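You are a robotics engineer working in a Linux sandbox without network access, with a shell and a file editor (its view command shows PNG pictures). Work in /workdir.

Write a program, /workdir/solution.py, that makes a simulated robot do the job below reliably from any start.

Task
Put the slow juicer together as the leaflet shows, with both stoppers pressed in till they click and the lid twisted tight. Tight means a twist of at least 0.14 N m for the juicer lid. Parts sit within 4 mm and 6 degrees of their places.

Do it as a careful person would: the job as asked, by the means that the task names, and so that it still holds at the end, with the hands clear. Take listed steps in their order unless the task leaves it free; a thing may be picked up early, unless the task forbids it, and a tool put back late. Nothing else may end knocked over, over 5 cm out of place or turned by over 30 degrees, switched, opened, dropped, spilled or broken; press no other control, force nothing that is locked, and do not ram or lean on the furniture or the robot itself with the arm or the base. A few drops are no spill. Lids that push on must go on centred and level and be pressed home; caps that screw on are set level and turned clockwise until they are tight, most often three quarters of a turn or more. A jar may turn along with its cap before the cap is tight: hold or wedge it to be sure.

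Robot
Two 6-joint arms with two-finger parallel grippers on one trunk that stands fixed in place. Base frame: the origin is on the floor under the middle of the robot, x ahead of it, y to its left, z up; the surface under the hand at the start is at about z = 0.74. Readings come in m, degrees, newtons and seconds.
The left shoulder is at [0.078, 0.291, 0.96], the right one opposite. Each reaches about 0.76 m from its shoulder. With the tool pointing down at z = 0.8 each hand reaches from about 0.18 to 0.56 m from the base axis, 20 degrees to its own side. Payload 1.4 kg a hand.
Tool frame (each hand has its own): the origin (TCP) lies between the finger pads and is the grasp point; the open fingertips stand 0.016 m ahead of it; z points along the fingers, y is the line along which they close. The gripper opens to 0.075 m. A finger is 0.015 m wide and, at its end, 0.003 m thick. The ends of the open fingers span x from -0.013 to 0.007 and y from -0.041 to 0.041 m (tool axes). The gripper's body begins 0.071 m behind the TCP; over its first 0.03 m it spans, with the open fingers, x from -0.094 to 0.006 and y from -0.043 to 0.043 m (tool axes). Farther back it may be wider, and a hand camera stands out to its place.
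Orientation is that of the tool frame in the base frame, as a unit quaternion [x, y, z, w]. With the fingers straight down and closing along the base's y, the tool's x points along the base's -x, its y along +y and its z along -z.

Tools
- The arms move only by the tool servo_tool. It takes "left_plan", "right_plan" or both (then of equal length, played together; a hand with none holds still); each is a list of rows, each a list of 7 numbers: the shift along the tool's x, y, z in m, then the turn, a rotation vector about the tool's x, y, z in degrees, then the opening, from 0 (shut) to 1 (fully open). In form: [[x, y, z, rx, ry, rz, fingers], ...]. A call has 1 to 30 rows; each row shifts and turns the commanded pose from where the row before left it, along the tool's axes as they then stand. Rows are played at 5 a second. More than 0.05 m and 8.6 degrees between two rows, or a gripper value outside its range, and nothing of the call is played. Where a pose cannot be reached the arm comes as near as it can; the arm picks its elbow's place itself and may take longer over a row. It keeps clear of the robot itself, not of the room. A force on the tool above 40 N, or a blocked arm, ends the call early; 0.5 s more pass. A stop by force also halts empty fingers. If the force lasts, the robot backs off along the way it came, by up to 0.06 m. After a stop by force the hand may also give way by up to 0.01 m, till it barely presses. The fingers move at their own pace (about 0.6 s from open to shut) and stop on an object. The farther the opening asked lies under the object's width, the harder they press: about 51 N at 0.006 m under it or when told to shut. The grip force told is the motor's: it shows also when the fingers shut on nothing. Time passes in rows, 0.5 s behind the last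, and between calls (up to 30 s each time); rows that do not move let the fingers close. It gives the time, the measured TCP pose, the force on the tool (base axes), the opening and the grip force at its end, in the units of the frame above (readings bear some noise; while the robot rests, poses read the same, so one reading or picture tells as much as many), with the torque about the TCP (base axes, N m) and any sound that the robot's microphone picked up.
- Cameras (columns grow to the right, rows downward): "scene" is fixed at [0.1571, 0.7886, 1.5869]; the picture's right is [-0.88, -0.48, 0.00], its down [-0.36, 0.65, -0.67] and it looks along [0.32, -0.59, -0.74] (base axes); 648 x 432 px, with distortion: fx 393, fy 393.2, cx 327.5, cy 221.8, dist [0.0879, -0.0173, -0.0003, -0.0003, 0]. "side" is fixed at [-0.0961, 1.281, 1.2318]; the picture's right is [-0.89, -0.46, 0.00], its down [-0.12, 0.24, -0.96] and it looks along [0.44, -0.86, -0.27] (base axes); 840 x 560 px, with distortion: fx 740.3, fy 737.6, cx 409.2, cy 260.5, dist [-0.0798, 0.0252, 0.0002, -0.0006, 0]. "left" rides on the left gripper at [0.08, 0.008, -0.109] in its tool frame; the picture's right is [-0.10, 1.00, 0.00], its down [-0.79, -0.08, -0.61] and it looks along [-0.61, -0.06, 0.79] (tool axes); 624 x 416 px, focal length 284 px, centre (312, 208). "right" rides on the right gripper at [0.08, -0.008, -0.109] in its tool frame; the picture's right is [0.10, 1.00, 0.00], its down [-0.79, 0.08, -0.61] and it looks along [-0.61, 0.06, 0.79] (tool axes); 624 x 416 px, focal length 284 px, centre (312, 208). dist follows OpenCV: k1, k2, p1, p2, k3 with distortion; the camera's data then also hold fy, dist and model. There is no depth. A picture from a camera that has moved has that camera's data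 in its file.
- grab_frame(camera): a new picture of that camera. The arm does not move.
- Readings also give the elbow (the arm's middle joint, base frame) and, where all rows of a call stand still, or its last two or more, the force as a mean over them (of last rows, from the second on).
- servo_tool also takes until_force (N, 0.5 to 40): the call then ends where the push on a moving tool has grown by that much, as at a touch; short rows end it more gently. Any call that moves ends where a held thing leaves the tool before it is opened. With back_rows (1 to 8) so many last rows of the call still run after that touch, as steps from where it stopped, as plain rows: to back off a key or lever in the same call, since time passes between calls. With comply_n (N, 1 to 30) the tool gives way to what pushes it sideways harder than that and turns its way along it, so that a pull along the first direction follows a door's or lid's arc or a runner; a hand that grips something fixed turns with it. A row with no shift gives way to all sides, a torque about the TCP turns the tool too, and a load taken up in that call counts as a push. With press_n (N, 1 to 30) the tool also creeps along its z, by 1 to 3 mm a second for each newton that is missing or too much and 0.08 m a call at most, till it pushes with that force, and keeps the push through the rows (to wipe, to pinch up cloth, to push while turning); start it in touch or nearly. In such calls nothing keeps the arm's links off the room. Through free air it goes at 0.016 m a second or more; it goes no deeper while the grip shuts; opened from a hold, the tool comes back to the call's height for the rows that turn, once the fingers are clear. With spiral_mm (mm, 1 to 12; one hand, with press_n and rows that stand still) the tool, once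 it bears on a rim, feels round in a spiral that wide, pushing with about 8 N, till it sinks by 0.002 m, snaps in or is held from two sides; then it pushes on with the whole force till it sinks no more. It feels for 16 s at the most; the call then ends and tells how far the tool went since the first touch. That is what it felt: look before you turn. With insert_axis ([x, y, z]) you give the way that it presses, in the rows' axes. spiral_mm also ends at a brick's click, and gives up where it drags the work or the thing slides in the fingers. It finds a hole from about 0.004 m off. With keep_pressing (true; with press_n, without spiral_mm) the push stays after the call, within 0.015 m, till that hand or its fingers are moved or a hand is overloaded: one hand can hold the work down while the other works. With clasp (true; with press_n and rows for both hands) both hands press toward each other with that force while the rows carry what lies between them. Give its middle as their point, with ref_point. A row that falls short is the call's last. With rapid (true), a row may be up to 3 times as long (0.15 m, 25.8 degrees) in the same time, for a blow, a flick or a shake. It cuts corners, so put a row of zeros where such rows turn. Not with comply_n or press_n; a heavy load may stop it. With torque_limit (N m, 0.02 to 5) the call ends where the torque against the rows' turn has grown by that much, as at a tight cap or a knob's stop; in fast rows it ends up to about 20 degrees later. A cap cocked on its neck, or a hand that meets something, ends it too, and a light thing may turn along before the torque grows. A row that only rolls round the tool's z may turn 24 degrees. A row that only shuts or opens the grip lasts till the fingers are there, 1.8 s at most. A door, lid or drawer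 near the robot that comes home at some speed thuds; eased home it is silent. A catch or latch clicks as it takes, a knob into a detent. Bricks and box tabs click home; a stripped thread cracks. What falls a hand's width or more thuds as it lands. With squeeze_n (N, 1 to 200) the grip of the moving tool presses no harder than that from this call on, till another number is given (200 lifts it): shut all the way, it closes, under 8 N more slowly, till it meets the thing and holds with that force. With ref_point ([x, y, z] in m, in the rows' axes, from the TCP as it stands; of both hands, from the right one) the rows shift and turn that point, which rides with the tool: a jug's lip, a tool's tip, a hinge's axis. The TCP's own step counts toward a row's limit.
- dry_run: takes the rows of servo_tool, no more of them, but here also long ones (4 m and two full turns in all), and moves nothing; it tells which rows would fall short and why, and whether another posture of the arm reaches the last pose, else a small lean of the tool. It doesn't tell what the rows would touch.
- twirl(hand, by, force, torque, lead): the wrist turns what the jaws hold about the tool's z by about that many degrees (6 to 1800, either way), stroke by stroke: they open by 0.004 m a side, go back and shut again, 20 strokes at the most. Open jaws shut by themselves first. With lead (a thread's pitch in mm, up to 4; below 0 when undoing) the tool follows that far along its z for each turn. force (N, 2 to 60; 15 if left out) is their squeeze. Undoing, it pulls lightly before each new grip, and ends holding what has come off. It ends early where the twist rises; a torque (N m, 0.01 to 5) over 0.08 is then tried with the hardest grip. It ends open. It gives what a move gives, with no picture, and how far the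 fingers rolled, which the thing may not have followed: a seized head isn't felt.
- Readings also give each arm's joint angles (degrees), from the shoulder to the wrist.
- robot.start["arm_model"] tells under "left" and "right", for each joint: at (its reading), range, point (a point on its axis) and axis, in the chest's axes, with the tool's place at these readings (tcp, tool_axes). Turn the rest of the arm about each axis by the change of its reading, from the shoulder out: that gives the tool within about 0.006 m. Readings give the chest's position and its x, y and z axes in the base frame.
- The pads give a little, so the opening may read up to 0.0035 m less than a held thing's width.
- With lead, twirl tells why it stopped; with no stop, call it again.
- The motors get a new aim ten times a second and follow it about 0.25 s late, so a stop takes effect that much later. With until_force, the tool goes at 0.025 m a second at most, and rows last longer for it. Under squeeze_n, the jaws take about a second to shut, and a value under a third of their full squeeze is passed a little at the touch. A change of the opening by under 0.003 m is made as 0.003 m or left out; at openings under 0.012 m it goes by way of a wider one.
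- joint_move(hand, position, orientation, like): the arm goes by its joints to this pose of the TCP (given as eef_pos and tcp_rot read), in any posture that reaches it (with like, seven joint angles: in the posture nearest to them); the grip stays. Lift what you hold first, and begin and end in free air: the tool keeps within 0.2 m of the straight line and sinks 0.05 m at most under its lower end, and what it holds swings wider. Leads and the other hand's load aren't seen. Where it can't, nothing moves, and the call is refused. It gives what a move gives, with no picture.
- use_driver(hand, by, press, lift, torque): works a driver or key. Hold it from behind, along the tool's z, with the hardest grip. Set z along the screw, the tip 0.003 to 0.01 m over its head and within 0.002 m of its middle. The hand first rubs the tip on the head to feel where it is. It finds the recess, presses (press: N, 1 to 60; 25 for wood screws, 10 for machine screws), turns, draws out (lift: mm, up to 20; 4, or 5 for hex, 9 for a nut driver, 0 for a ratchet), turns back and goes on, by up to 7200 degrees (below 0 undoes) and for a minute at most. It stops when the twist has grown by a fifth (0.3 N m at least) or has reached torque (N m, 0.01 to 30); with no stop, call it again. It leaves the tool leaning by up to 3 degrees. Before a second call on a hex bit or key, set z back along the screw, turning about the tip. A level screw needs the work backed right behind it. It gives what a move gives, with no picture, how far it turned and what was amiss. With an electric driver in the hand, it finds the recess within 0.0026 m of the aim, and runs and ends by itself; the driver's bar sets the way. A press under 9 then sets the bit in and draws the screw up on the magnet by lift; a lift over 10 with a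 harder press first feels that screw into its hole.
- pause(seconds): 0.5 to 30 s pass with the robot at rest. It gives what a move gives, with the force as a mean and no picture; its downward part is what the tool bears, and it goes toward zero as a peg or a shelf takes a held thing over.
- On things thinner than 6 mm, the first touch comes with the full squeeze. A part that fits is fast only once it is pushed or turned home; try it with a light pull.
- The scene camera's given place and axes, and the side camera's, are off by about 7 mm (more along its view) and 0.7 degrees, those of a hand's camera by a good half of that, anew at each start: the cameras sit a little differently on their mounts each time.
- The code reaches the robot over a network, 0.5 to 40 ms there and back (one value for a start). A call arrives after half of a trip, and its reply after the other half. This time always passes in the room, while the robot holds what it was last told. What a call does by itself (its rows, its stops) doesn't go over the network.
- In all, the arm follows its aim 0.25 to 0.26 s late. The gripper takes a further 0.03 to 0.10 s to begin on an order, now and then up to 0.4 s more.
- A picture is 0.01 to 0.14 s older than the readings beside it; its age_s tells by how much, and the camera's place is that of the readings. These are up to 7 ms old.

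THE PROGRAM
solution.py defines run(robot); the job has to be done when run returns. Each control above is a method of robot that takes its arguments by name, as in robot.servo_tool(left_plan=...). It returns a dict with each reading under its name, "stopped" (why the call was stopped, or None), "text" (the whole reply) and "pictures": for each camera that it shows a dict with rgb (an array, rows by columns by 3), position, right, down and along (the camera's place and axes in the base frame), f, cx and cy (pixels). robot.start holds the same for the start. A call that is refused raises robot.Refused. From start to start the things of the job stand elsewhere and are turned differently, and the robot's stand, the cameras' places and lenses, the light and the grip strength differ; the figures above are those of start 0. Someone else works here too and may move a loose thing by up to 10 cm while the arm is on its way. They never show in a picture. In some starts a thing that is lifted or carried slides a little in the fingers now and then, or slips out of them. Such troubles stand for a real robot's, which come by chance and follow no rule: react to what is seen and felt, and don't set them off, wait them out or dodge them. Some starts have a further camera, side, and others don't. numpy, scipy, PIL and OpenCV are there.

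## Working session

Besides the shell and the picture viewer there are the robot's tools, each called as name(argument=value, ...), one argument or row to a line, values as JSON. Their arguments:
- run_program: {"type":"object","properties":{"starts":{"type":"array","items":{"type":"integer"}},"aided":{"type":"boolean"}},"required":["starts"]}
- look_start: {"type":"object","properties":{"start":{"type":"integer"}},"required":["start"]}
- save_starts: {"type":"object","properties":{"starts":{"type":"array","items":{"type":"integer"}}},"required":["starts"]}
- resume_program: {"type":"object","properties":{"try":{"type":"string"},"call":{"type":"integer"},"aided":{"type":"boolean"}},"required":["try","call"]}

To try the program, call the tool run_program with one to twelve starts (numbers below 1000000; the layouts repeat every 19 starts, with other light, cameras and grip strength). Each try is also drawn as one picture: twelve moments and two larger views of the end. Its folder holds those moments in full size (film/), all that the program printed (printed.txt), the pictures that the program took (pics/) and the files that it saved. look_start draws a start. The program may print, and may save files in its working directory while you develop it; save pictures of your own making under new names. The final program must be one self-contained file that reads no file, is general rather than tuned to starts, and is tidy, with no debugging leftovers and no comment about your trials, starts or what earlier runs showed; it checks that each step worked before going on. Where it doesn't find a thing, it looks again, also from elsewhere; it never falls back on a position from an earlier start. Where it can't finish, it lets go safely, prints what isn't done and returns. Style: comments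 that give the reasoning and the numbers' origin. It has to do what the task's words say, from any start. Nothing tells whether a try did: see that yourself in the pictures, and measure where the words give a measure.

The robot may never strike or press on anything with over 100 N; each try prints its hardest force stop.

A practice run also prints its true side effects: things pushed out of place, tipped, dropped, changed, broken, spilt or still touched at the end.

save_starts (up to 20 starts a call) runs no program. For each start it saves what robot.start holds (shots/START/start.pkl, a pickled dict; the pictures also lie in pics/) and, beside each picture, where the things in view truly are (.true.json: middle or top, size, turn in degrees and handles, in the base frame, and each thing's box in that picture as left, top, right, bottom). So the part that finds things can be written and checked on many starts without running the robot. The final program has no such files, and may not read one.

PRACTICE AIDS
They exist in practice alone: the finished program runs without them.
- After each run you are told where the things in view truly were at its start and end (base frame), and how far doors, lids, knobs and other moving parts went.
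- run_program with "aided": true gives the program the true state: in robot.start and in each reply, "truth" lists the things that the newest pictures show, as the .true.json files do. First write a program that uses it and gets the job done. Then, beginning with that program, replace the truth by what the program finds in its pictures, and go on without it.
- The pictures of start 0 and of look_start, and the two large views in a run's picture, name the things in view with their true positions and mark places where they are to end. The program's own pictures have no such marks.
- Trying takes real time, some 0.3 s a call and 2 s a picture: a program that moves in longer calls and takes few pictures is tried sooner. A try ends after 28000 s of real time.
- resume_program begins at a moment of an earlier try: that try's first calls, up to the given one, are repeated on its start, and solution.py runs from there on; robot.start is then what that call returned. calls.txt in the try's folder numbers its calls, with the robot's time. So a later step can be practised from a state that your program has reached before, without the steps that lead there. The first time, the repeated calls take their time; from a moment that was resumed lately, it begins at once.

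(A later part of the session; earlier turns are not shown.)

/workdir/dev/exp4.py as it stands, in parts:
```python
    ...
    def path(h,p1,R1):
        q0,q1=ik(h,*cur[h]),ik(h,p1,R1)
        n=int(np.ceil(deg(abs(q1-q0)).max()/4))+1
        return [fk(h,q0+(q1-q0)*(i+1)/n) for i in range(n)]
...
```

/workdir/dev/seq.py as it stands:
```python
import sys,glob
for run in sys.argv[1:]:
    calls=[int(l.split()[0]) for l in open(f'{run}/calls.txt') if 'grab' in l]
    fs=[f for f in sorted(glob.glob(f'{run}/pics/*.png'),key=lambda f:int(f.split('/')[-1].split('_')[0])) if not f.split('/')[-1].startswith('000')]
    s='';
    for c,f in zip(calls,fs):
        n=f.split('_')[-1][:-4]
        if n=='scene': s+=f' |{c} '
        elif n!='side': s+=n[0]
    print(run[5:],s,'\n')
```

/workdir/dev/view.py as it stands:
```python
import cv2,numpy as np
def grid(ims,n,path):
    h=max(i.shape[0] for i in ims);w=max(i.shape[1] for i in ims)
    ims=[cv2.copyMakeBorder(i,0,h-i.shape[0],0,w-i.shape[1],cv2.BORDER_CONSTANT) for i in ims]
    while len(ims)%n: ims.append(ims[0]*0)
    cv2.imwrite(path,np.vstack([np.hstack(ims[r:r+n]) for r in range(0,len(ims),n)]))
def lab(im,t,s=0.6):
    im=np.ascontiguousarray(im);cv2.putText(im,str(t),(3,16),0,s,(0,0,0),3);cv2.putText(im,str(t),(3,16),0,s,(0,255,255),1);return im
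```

```bash
cd /workdir; cp tmp/a.png tmp/a303.png; cat runs/098*/printed.txt; cmp solution.py runs/098_start308/solution.py && echo "solution.py is the tested build"; grep -nE "open\(|pickle|truth|imwrite|print\(|start [0-9]|trial" solution.py; grep -nE "^(import|from) " solution.py; python3 dev/seq.py runs/098_start3* runs/096_start30[567] runs/096_start317; sed -n 1,30p dev/endcheck.py
```

```text
solution.py is the tested build
105:def footprint(points):
196:        hull, middle, poses = footprint(np.r_[profile, profile * [-1, 1]])[:, 0], self.skin.mean(0), []
392:# The arms: geometry, and the errors that lie between their readings and the truth.
1584:    outlines = [footprint(apply(pose, shape.skin)) for shape, pose in world.things(part)] + world.reserved
1813:    world.table = footprint(np.vstack([apply(part.pose(), part.shape.skin) for part in parts if part.step]))
2244:            world.reserved = [footprint(apply(base.pose() @ draw.moves, base.shape.skin).reshape(-1, 3))]
2334:        world.reserved = [footprint(np.vstack([np.vstack([skin, shoulder]) + (0, y, 0) for y in (-0.08, 0.08)]))]
2381:        print(f"Giving up, as {trouble}. Not done:", ", ".join(name for name in STEPS if not world.parts[name].done))
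7:from collections import namedtuple
8:from contextlib import suppress
9:from functools import cached_property, lru_cache
10:from itertools import chain, islice, product
12:import cv2
13:import numpy as np
14:from numpy.linalg import inv, norm
15:from scipy.sparse.csgraph import dijkstra
16:from scipy.spatial import cKDTree
17:from scipy.spatial.distance import cdist
18:from scipy.spatial.transform import Rotation
098_start308  |3 llllllllrrrrrrrrl |41 llll |54 lllr |70 rrrr |83 rrrrrr |102 rrrr |115 rrrl |133 llll |146 lllr |166 rrrr |179 rrrl |206 lllll |220 llll |243 llllll |263 lll |271 llll |284 lllr |304 rrrr |317 rrrrl |344 llll |357 llr |375 rrrr |388 rrr |405 rrrr |418 rrrrr |474 rrrr |487 rrrl |505 llll |518 lll 

098_start309  |3 llllllllrrrrrrrrrll |47 llll |60 lllr |76 rrrr |90 rrrrlll |112 llll |125 llll |140 llll |153 llll |168 llll |181 lllr |201 rrrr |214 rrrl |230 llll |243 llll |269 lllll |283 llll |306 llll |319 llll |339 llll |352 lllll |373 llll |386 lll |403 lllll |418 lllll |438 llll |452 lllr |503 rrrr |516 rrrr |534 rrrr |547 rrrl |563 llll |577 lll 

098_start310  |3 llllllllrrrrrrrrl |41 lllllll |73 llll |86 lllr |102 rrrr |115 rrrrrr |135 rrrr |148 rrrl |164 llll |180 llll |200 llll |213 llll |239 lllll |253 llll |276 llll |289 llll |308 llll |321 llllll |349 llll |362 llr |380 rrrr |393 rrl |412 llllrlr |436 rrl |445 llll |458 llllr |518 rrrr |531 rrrl |549 llll |564 lll 

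098_start311  |3 llllllllrrrrrrrrl |41 llll |54 lllr |71 rrrr |84 rrrrrr |103 rrrr |117 rrrl |133 llll |146 llll |167  |169 lrllll |184 llll |211 lllll |225 llll |248 llll |261 llll |281 llll |294 lllll |317 llll |330 llr |348 rrrr |361 rrl |380 llll |393 llllr |454 rrrr |468 rrrl |486 llll |501 lll 

098_start312  |3 llllllllrrrrrrrrl |41 llll |54 lllr |70 rrrr |83 rrrrrl |103 lrl |109 llll |122 llll |137 llll |150 llll |170 llllll |191 lll |199 llll |213 lllr |232 rrrr |245 rrrr |273 rrrrr |289 rrrl |313 llll |326 lllr |346 rrrr |359 rrrrrr |397 rrrr |411 rrr |429 rrrr |442 rrl |461 llll |476 lllr |526  |528 lrrrrr |543 rrrl |562 llll |575 lll 

098_start323  |3 llllllllrrrrrrrrl |41 llll |54 lllr |70 rrrr |83 rrrrrr |102 rrrr |115 rrrl |131 llll |144 llll |163 llll |176 llll |202 lllll |216 llll |239 llll |252 llll |271 llll |284 lllll |306 llll |319 llr |337 rrrr |350 rrl |369 llll |382 lllr |432 rrrr |445 rrrl |461 lrl |467 llll |480 llll |497 llll |510 lll 

096_start305  |3 llllllllrrrrrrrrr |42  |44 lrrrrr |59 rrrr |74  |76 lrrrrr |91 rrrr |106 rrrrlrl |140 llll |153 llll |168 llll |181 lllllr |201 rrrr |214 rrrl |232 llll |245  |247 lrllll |264  |266 lrllll |281  |283 lrllll |300 llll |313 llll |332  |334 lrllll |349  |351 lrllll |379 lllll |393 llll |416 llll |429 llll |448 llll |461 lllll |493 llll |506 lll |525 lllll |539 lllll |560 llll |573 lllr |624 rrrr |638 rrrl |656 llllrll |679 lrr |688 rrrr |701 rrrl |717 llll |730 lll 

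096_start306  |3 llllllllrrrrrrrrr |41 rrrr |55 rrrr |70 rrrr |83 rrrrrr |102 rrrr |115 rrrl |132 llll |145 lllr |166 rrrr |179 rrrr |194 rrrr |207 rrrl |234 lllll |248 llll |271 llll |284 llll |303 llll |316 llllr |344 rrrr |357 rrr |375 rrrr |388 rrr |405 rrrr |418 rrrrr |484 rrrr |497 rrrr |514 rrrr |527 rrr 

096_start307  |3 llllllllrrrrrrrrl |42 lllllll |71 llll |86 lllr |103 rrrr |116 rrrr |131 rrrr |144 rrrrrl |164 llll |177 llllll |196 llll |209 llll |224 llll |238 llll |258 llll |271 llll |300 lllll |314 llll |338 llll |352 llllll |379 llll |394 lllllr |423 rrrr |437 rrl |457 llll |470 llr |488 rrrr |502 rrrrr |561 rrrr |574 rrrl |593 llll |606 lll 

096_start317  |3 llllllllrrrrrrrrl |41 lllllll |75 llll |88 lllr |105 rrrr |118 rrrrrr |137 rrrr |150 rrrl |167 llll |182 llll |197 llll |211  |213 lrlllr |236 rrrr |250 rrrl |267 llllll |287 lll |295 llll |308 llll |336 lllll |351 llll |374 llll |387 llll |407 llll |422 lllll |444 llll |457 llr |476 rrrr |489 rrl |509 llll |522 lllr |574 rrrr |588 rrrr |605 rrrr |620 rrr 

# crops of seal, stoppers and cups in an unaided run. usage: RUN:x,y,yaw ...
import sys,glob,json,cv2,numpy as np;sys.path.insert(0,'/workdir/dev')
from view import *
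ims=[]
for a in sys.argv[1:]:
    run,p=a.split(':');x,y,yaw=map(float,p.split(','));c,s=np.cos(np.radians(yaw)),np.sin(np.radians(yaw))
    fs=sorted(glob.glob(f'/workdir/runs/{run}/pics/*.png'),key=lambda f:int(f.split('/')[-1].split('_')[0]))
    def crop(f,d,z,size):
        j=json.load(open(f[:-3]+'json'));P=np.array([x+c*d,y+s*d,z])-j['position'];P=np.array([j['right'],j['down'],j['along']])@P
        if P[2]<.08: return None,9
        im=cv2.imread(f);u=P[:2]/P[2]*j['f']+[j['cx'],j['cy']];r=size/P[2]*j['f']
        if min(u)<r*.4 or u[0]>im.shape[1]-r*.4 or u[1]>im.shape[0]-r*.4: return None,9
        im=cv2.resize(cv2.getRectSubPix(im,(int(2*r),)*2,tuple(map(float,u))),(200,200),interpolation=cv2.INTER_CUBIC)
        return np.ascontiguousarray(im[::-1,::-1] if 'left' in f or 'right' in f else im),np.linalg.norm(P)
    def orange(im):
        h=cv2.cvtColor(im[35:165,35:165],cv2.COLOR_BGR2HSV);return ((h[...,0]>8)&(h[...,0]<24)&(h[...,1]>110)&(h[...,2]>75)).mean()
    n=len(fs)
    for d,z,size,sel,far in (0,.873,.05,fs[:n-105],.3),(-.08,.896,.055,fs,.4),(-.08,.896,.055,fs,1.6),(.08,.896,.055,fs,.4),(.08,.896,.055,fs,1.6):
        out=np.zeros((200,200,3),np.uint8)
        for f in sel[::-1]:
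            im,r=crop(f,d,z,size)
            if r<far and (far<1 or r>.4) and orange(im)>.04:
                if far>1: im=crop(f,d*1.1,.84,.1)[0]
                if im is None: continue
                out=lab(im,run[9:]+' '+f.split('/')[-1][:-4]);break
        ims.append(out)
grid(ims,5,'/workdir/tmp/a.png')
```

View /workdir/tmp/a303.png

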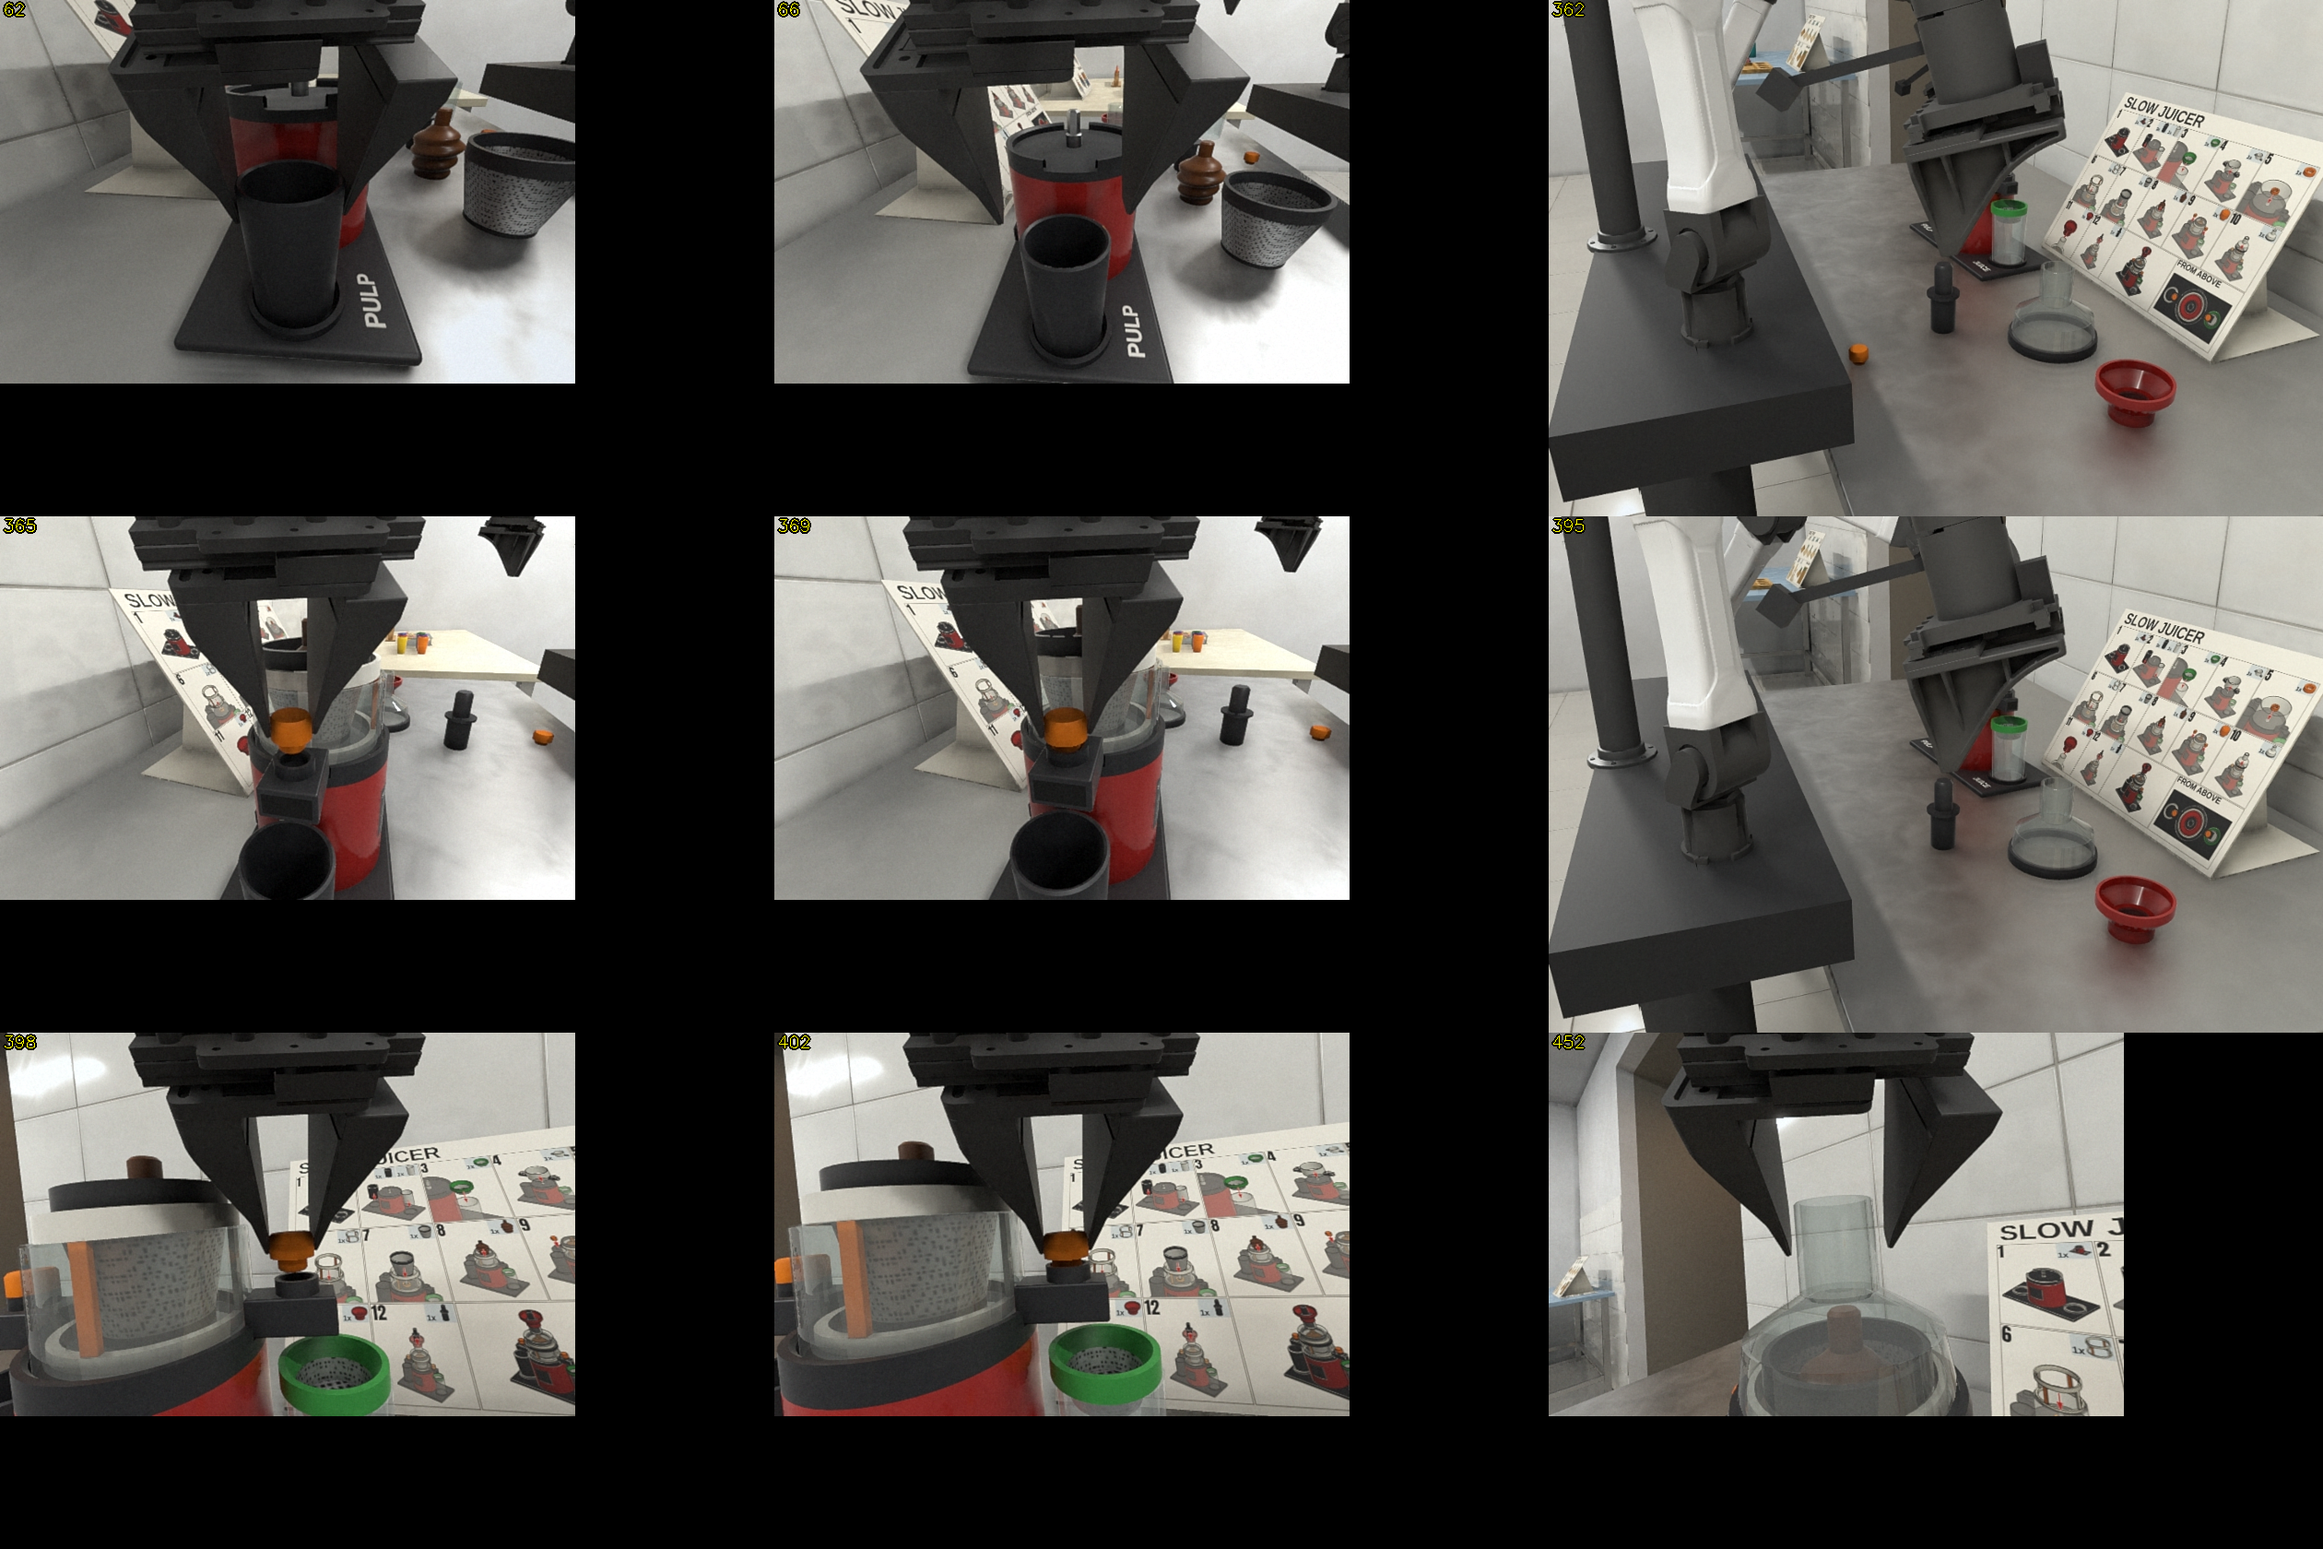

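```bash
cd /workdir; python3 dev/endcheck.py 098_start308:.497,.002,-98 098_start309:.49,.11,1 098_start310:.561,.071,-88 098_start311:.555,.076,-99 098_start312:.456,.019,-65 098_start323:.589,.145,-80; cp tmp/a.png tmp/e1.png
python3 - <<'EOF'
import sys,glob,cv2;sys.path.insert(0,'dev')
from view import *
ims=[]
for run,rng in (('098_start310',range(411,445)),('096_start305',range(655,688)),('098_start312',list(range(101,109))+list(range(525,533))),('098_start323',range(459,467)),('098_start311',range(165,174))):
    calls=[int(l.split()[0]) for l in open(f'runs/{run}/calls.txt') if 'grab' in l]
    fs=[f for f in sorted(glob.glob(f'runs/{run}/pics/*.png'),key=lambda f:int(f.split('/')[-1].split('_')[0])) if not f.split('/')[-1].startswith('000')]
    for c,f in zip(calls,fs):
        if c in rng and ('left' in f or 'right' in f):
            ims.append(lab(cv2.resize(cv2.imread(f)[::-1,::-1],None,fx=.48,fy=.48),f'{run[-3:]} {c} {f.split("_")[-1][0]}'))
grid(ims,6,'tmp/e2.png');print(len(ims))
EOF
```

```text
36
```

View /workdir/tmp/e1.png

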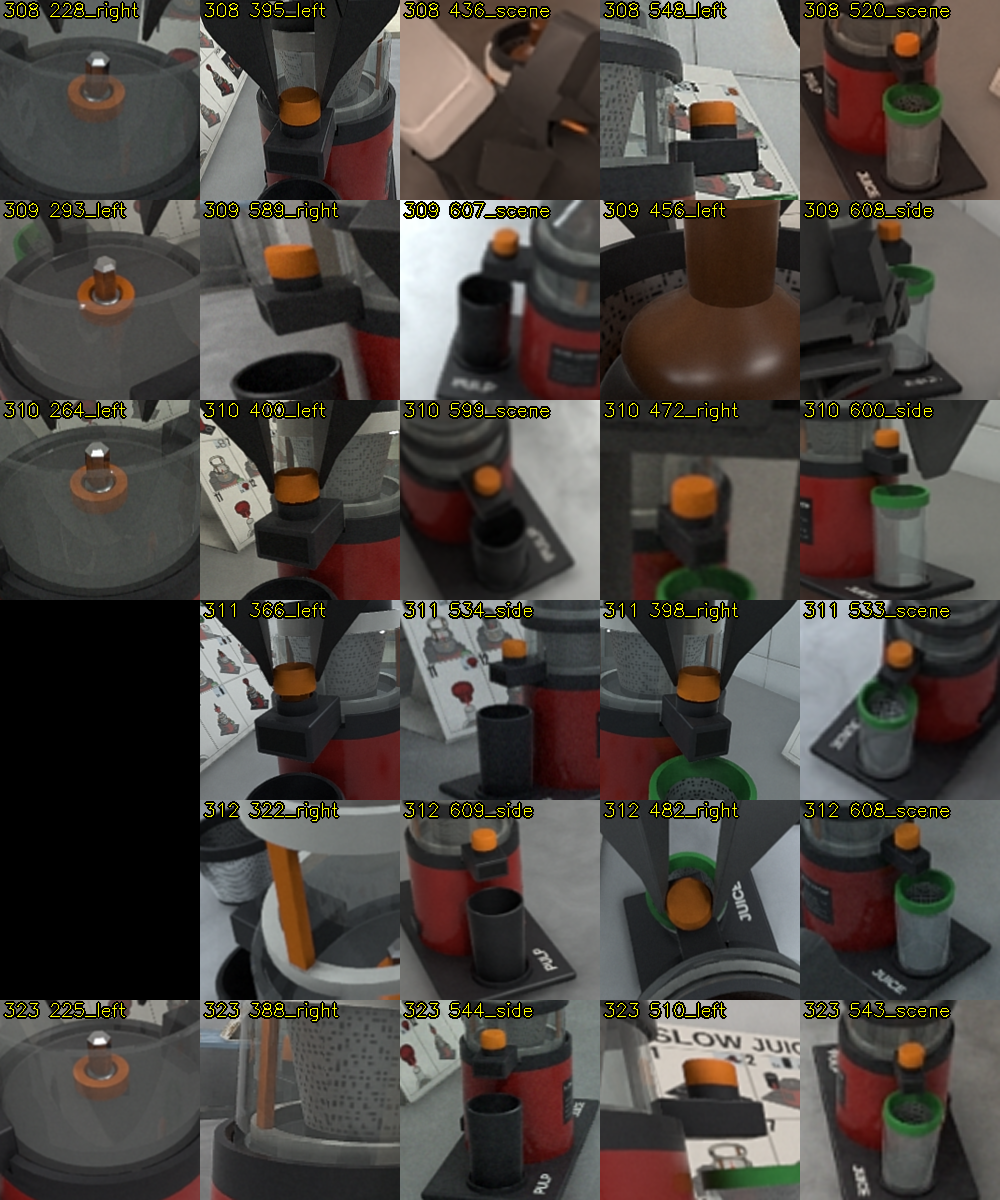

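View /workdir/tmp/e2.png

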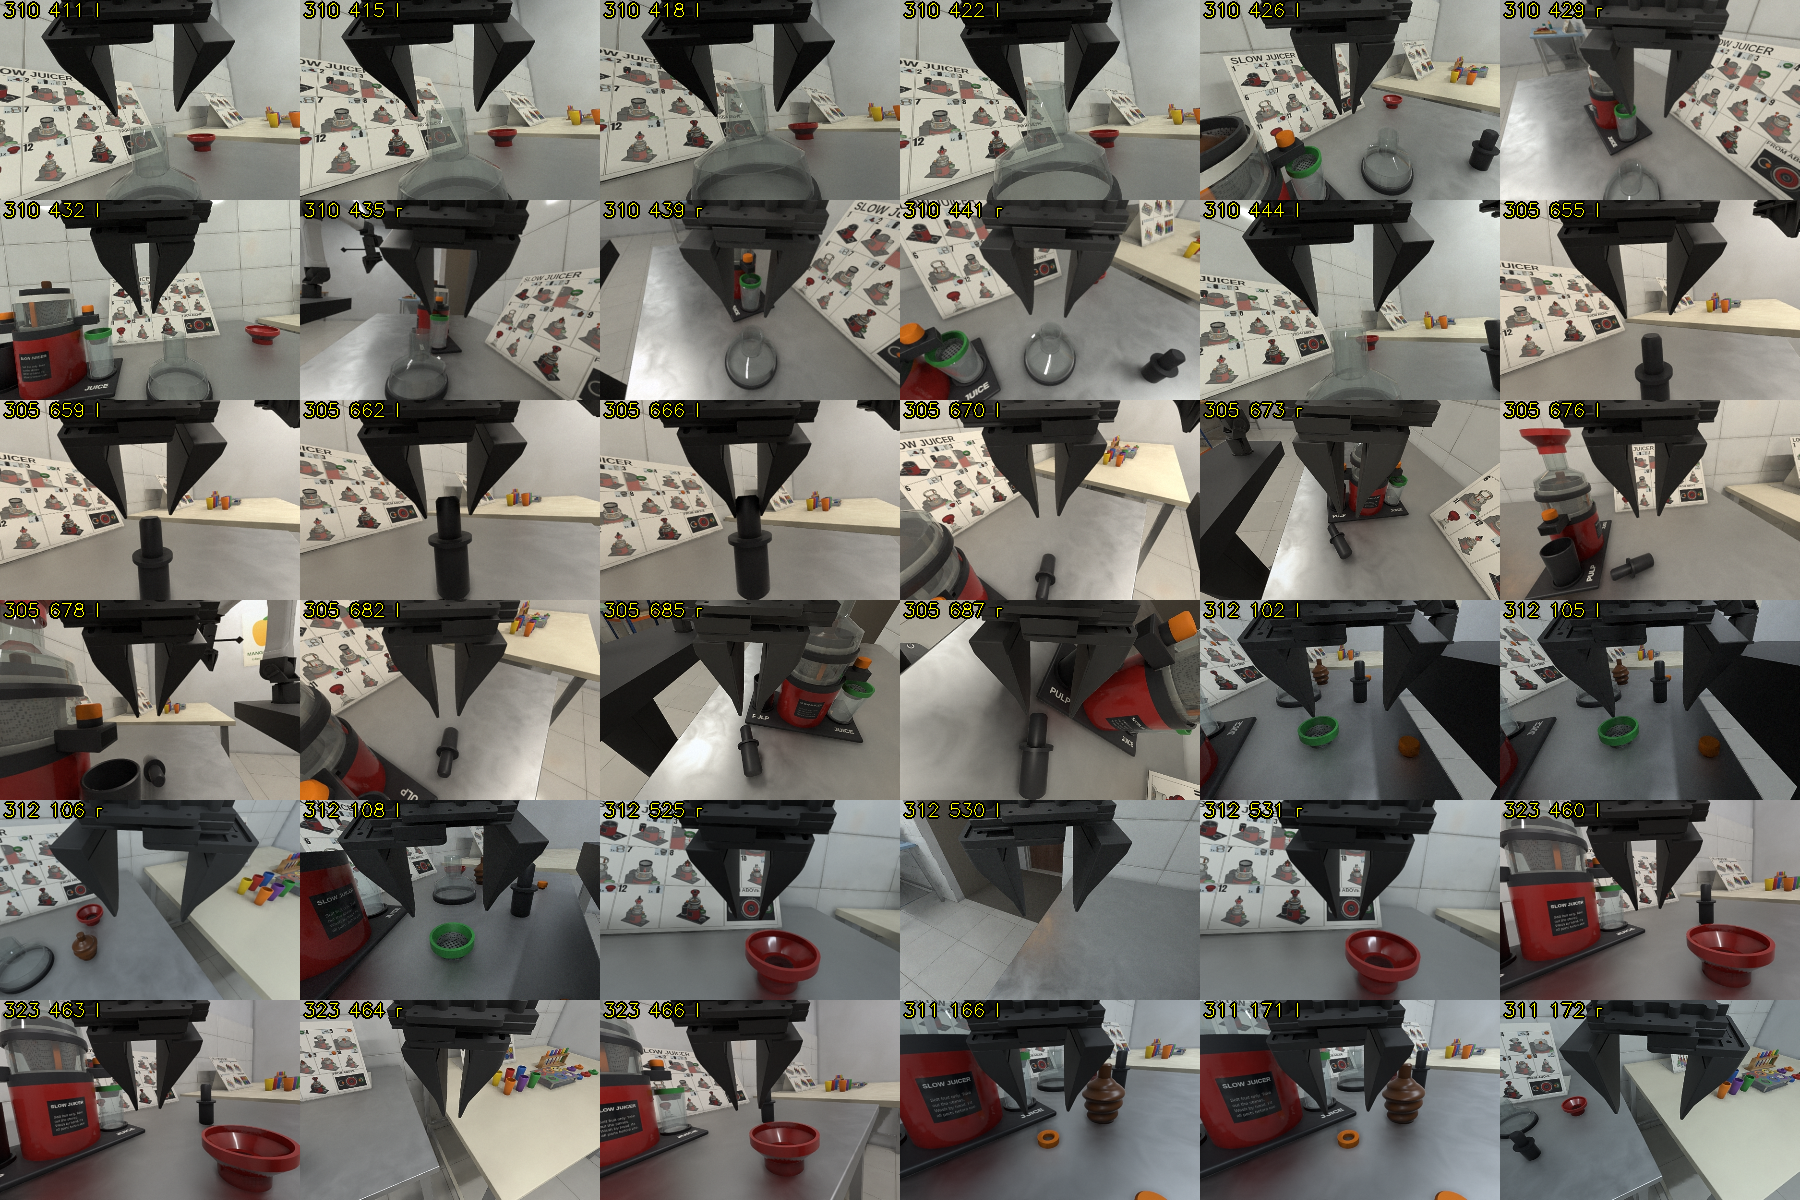

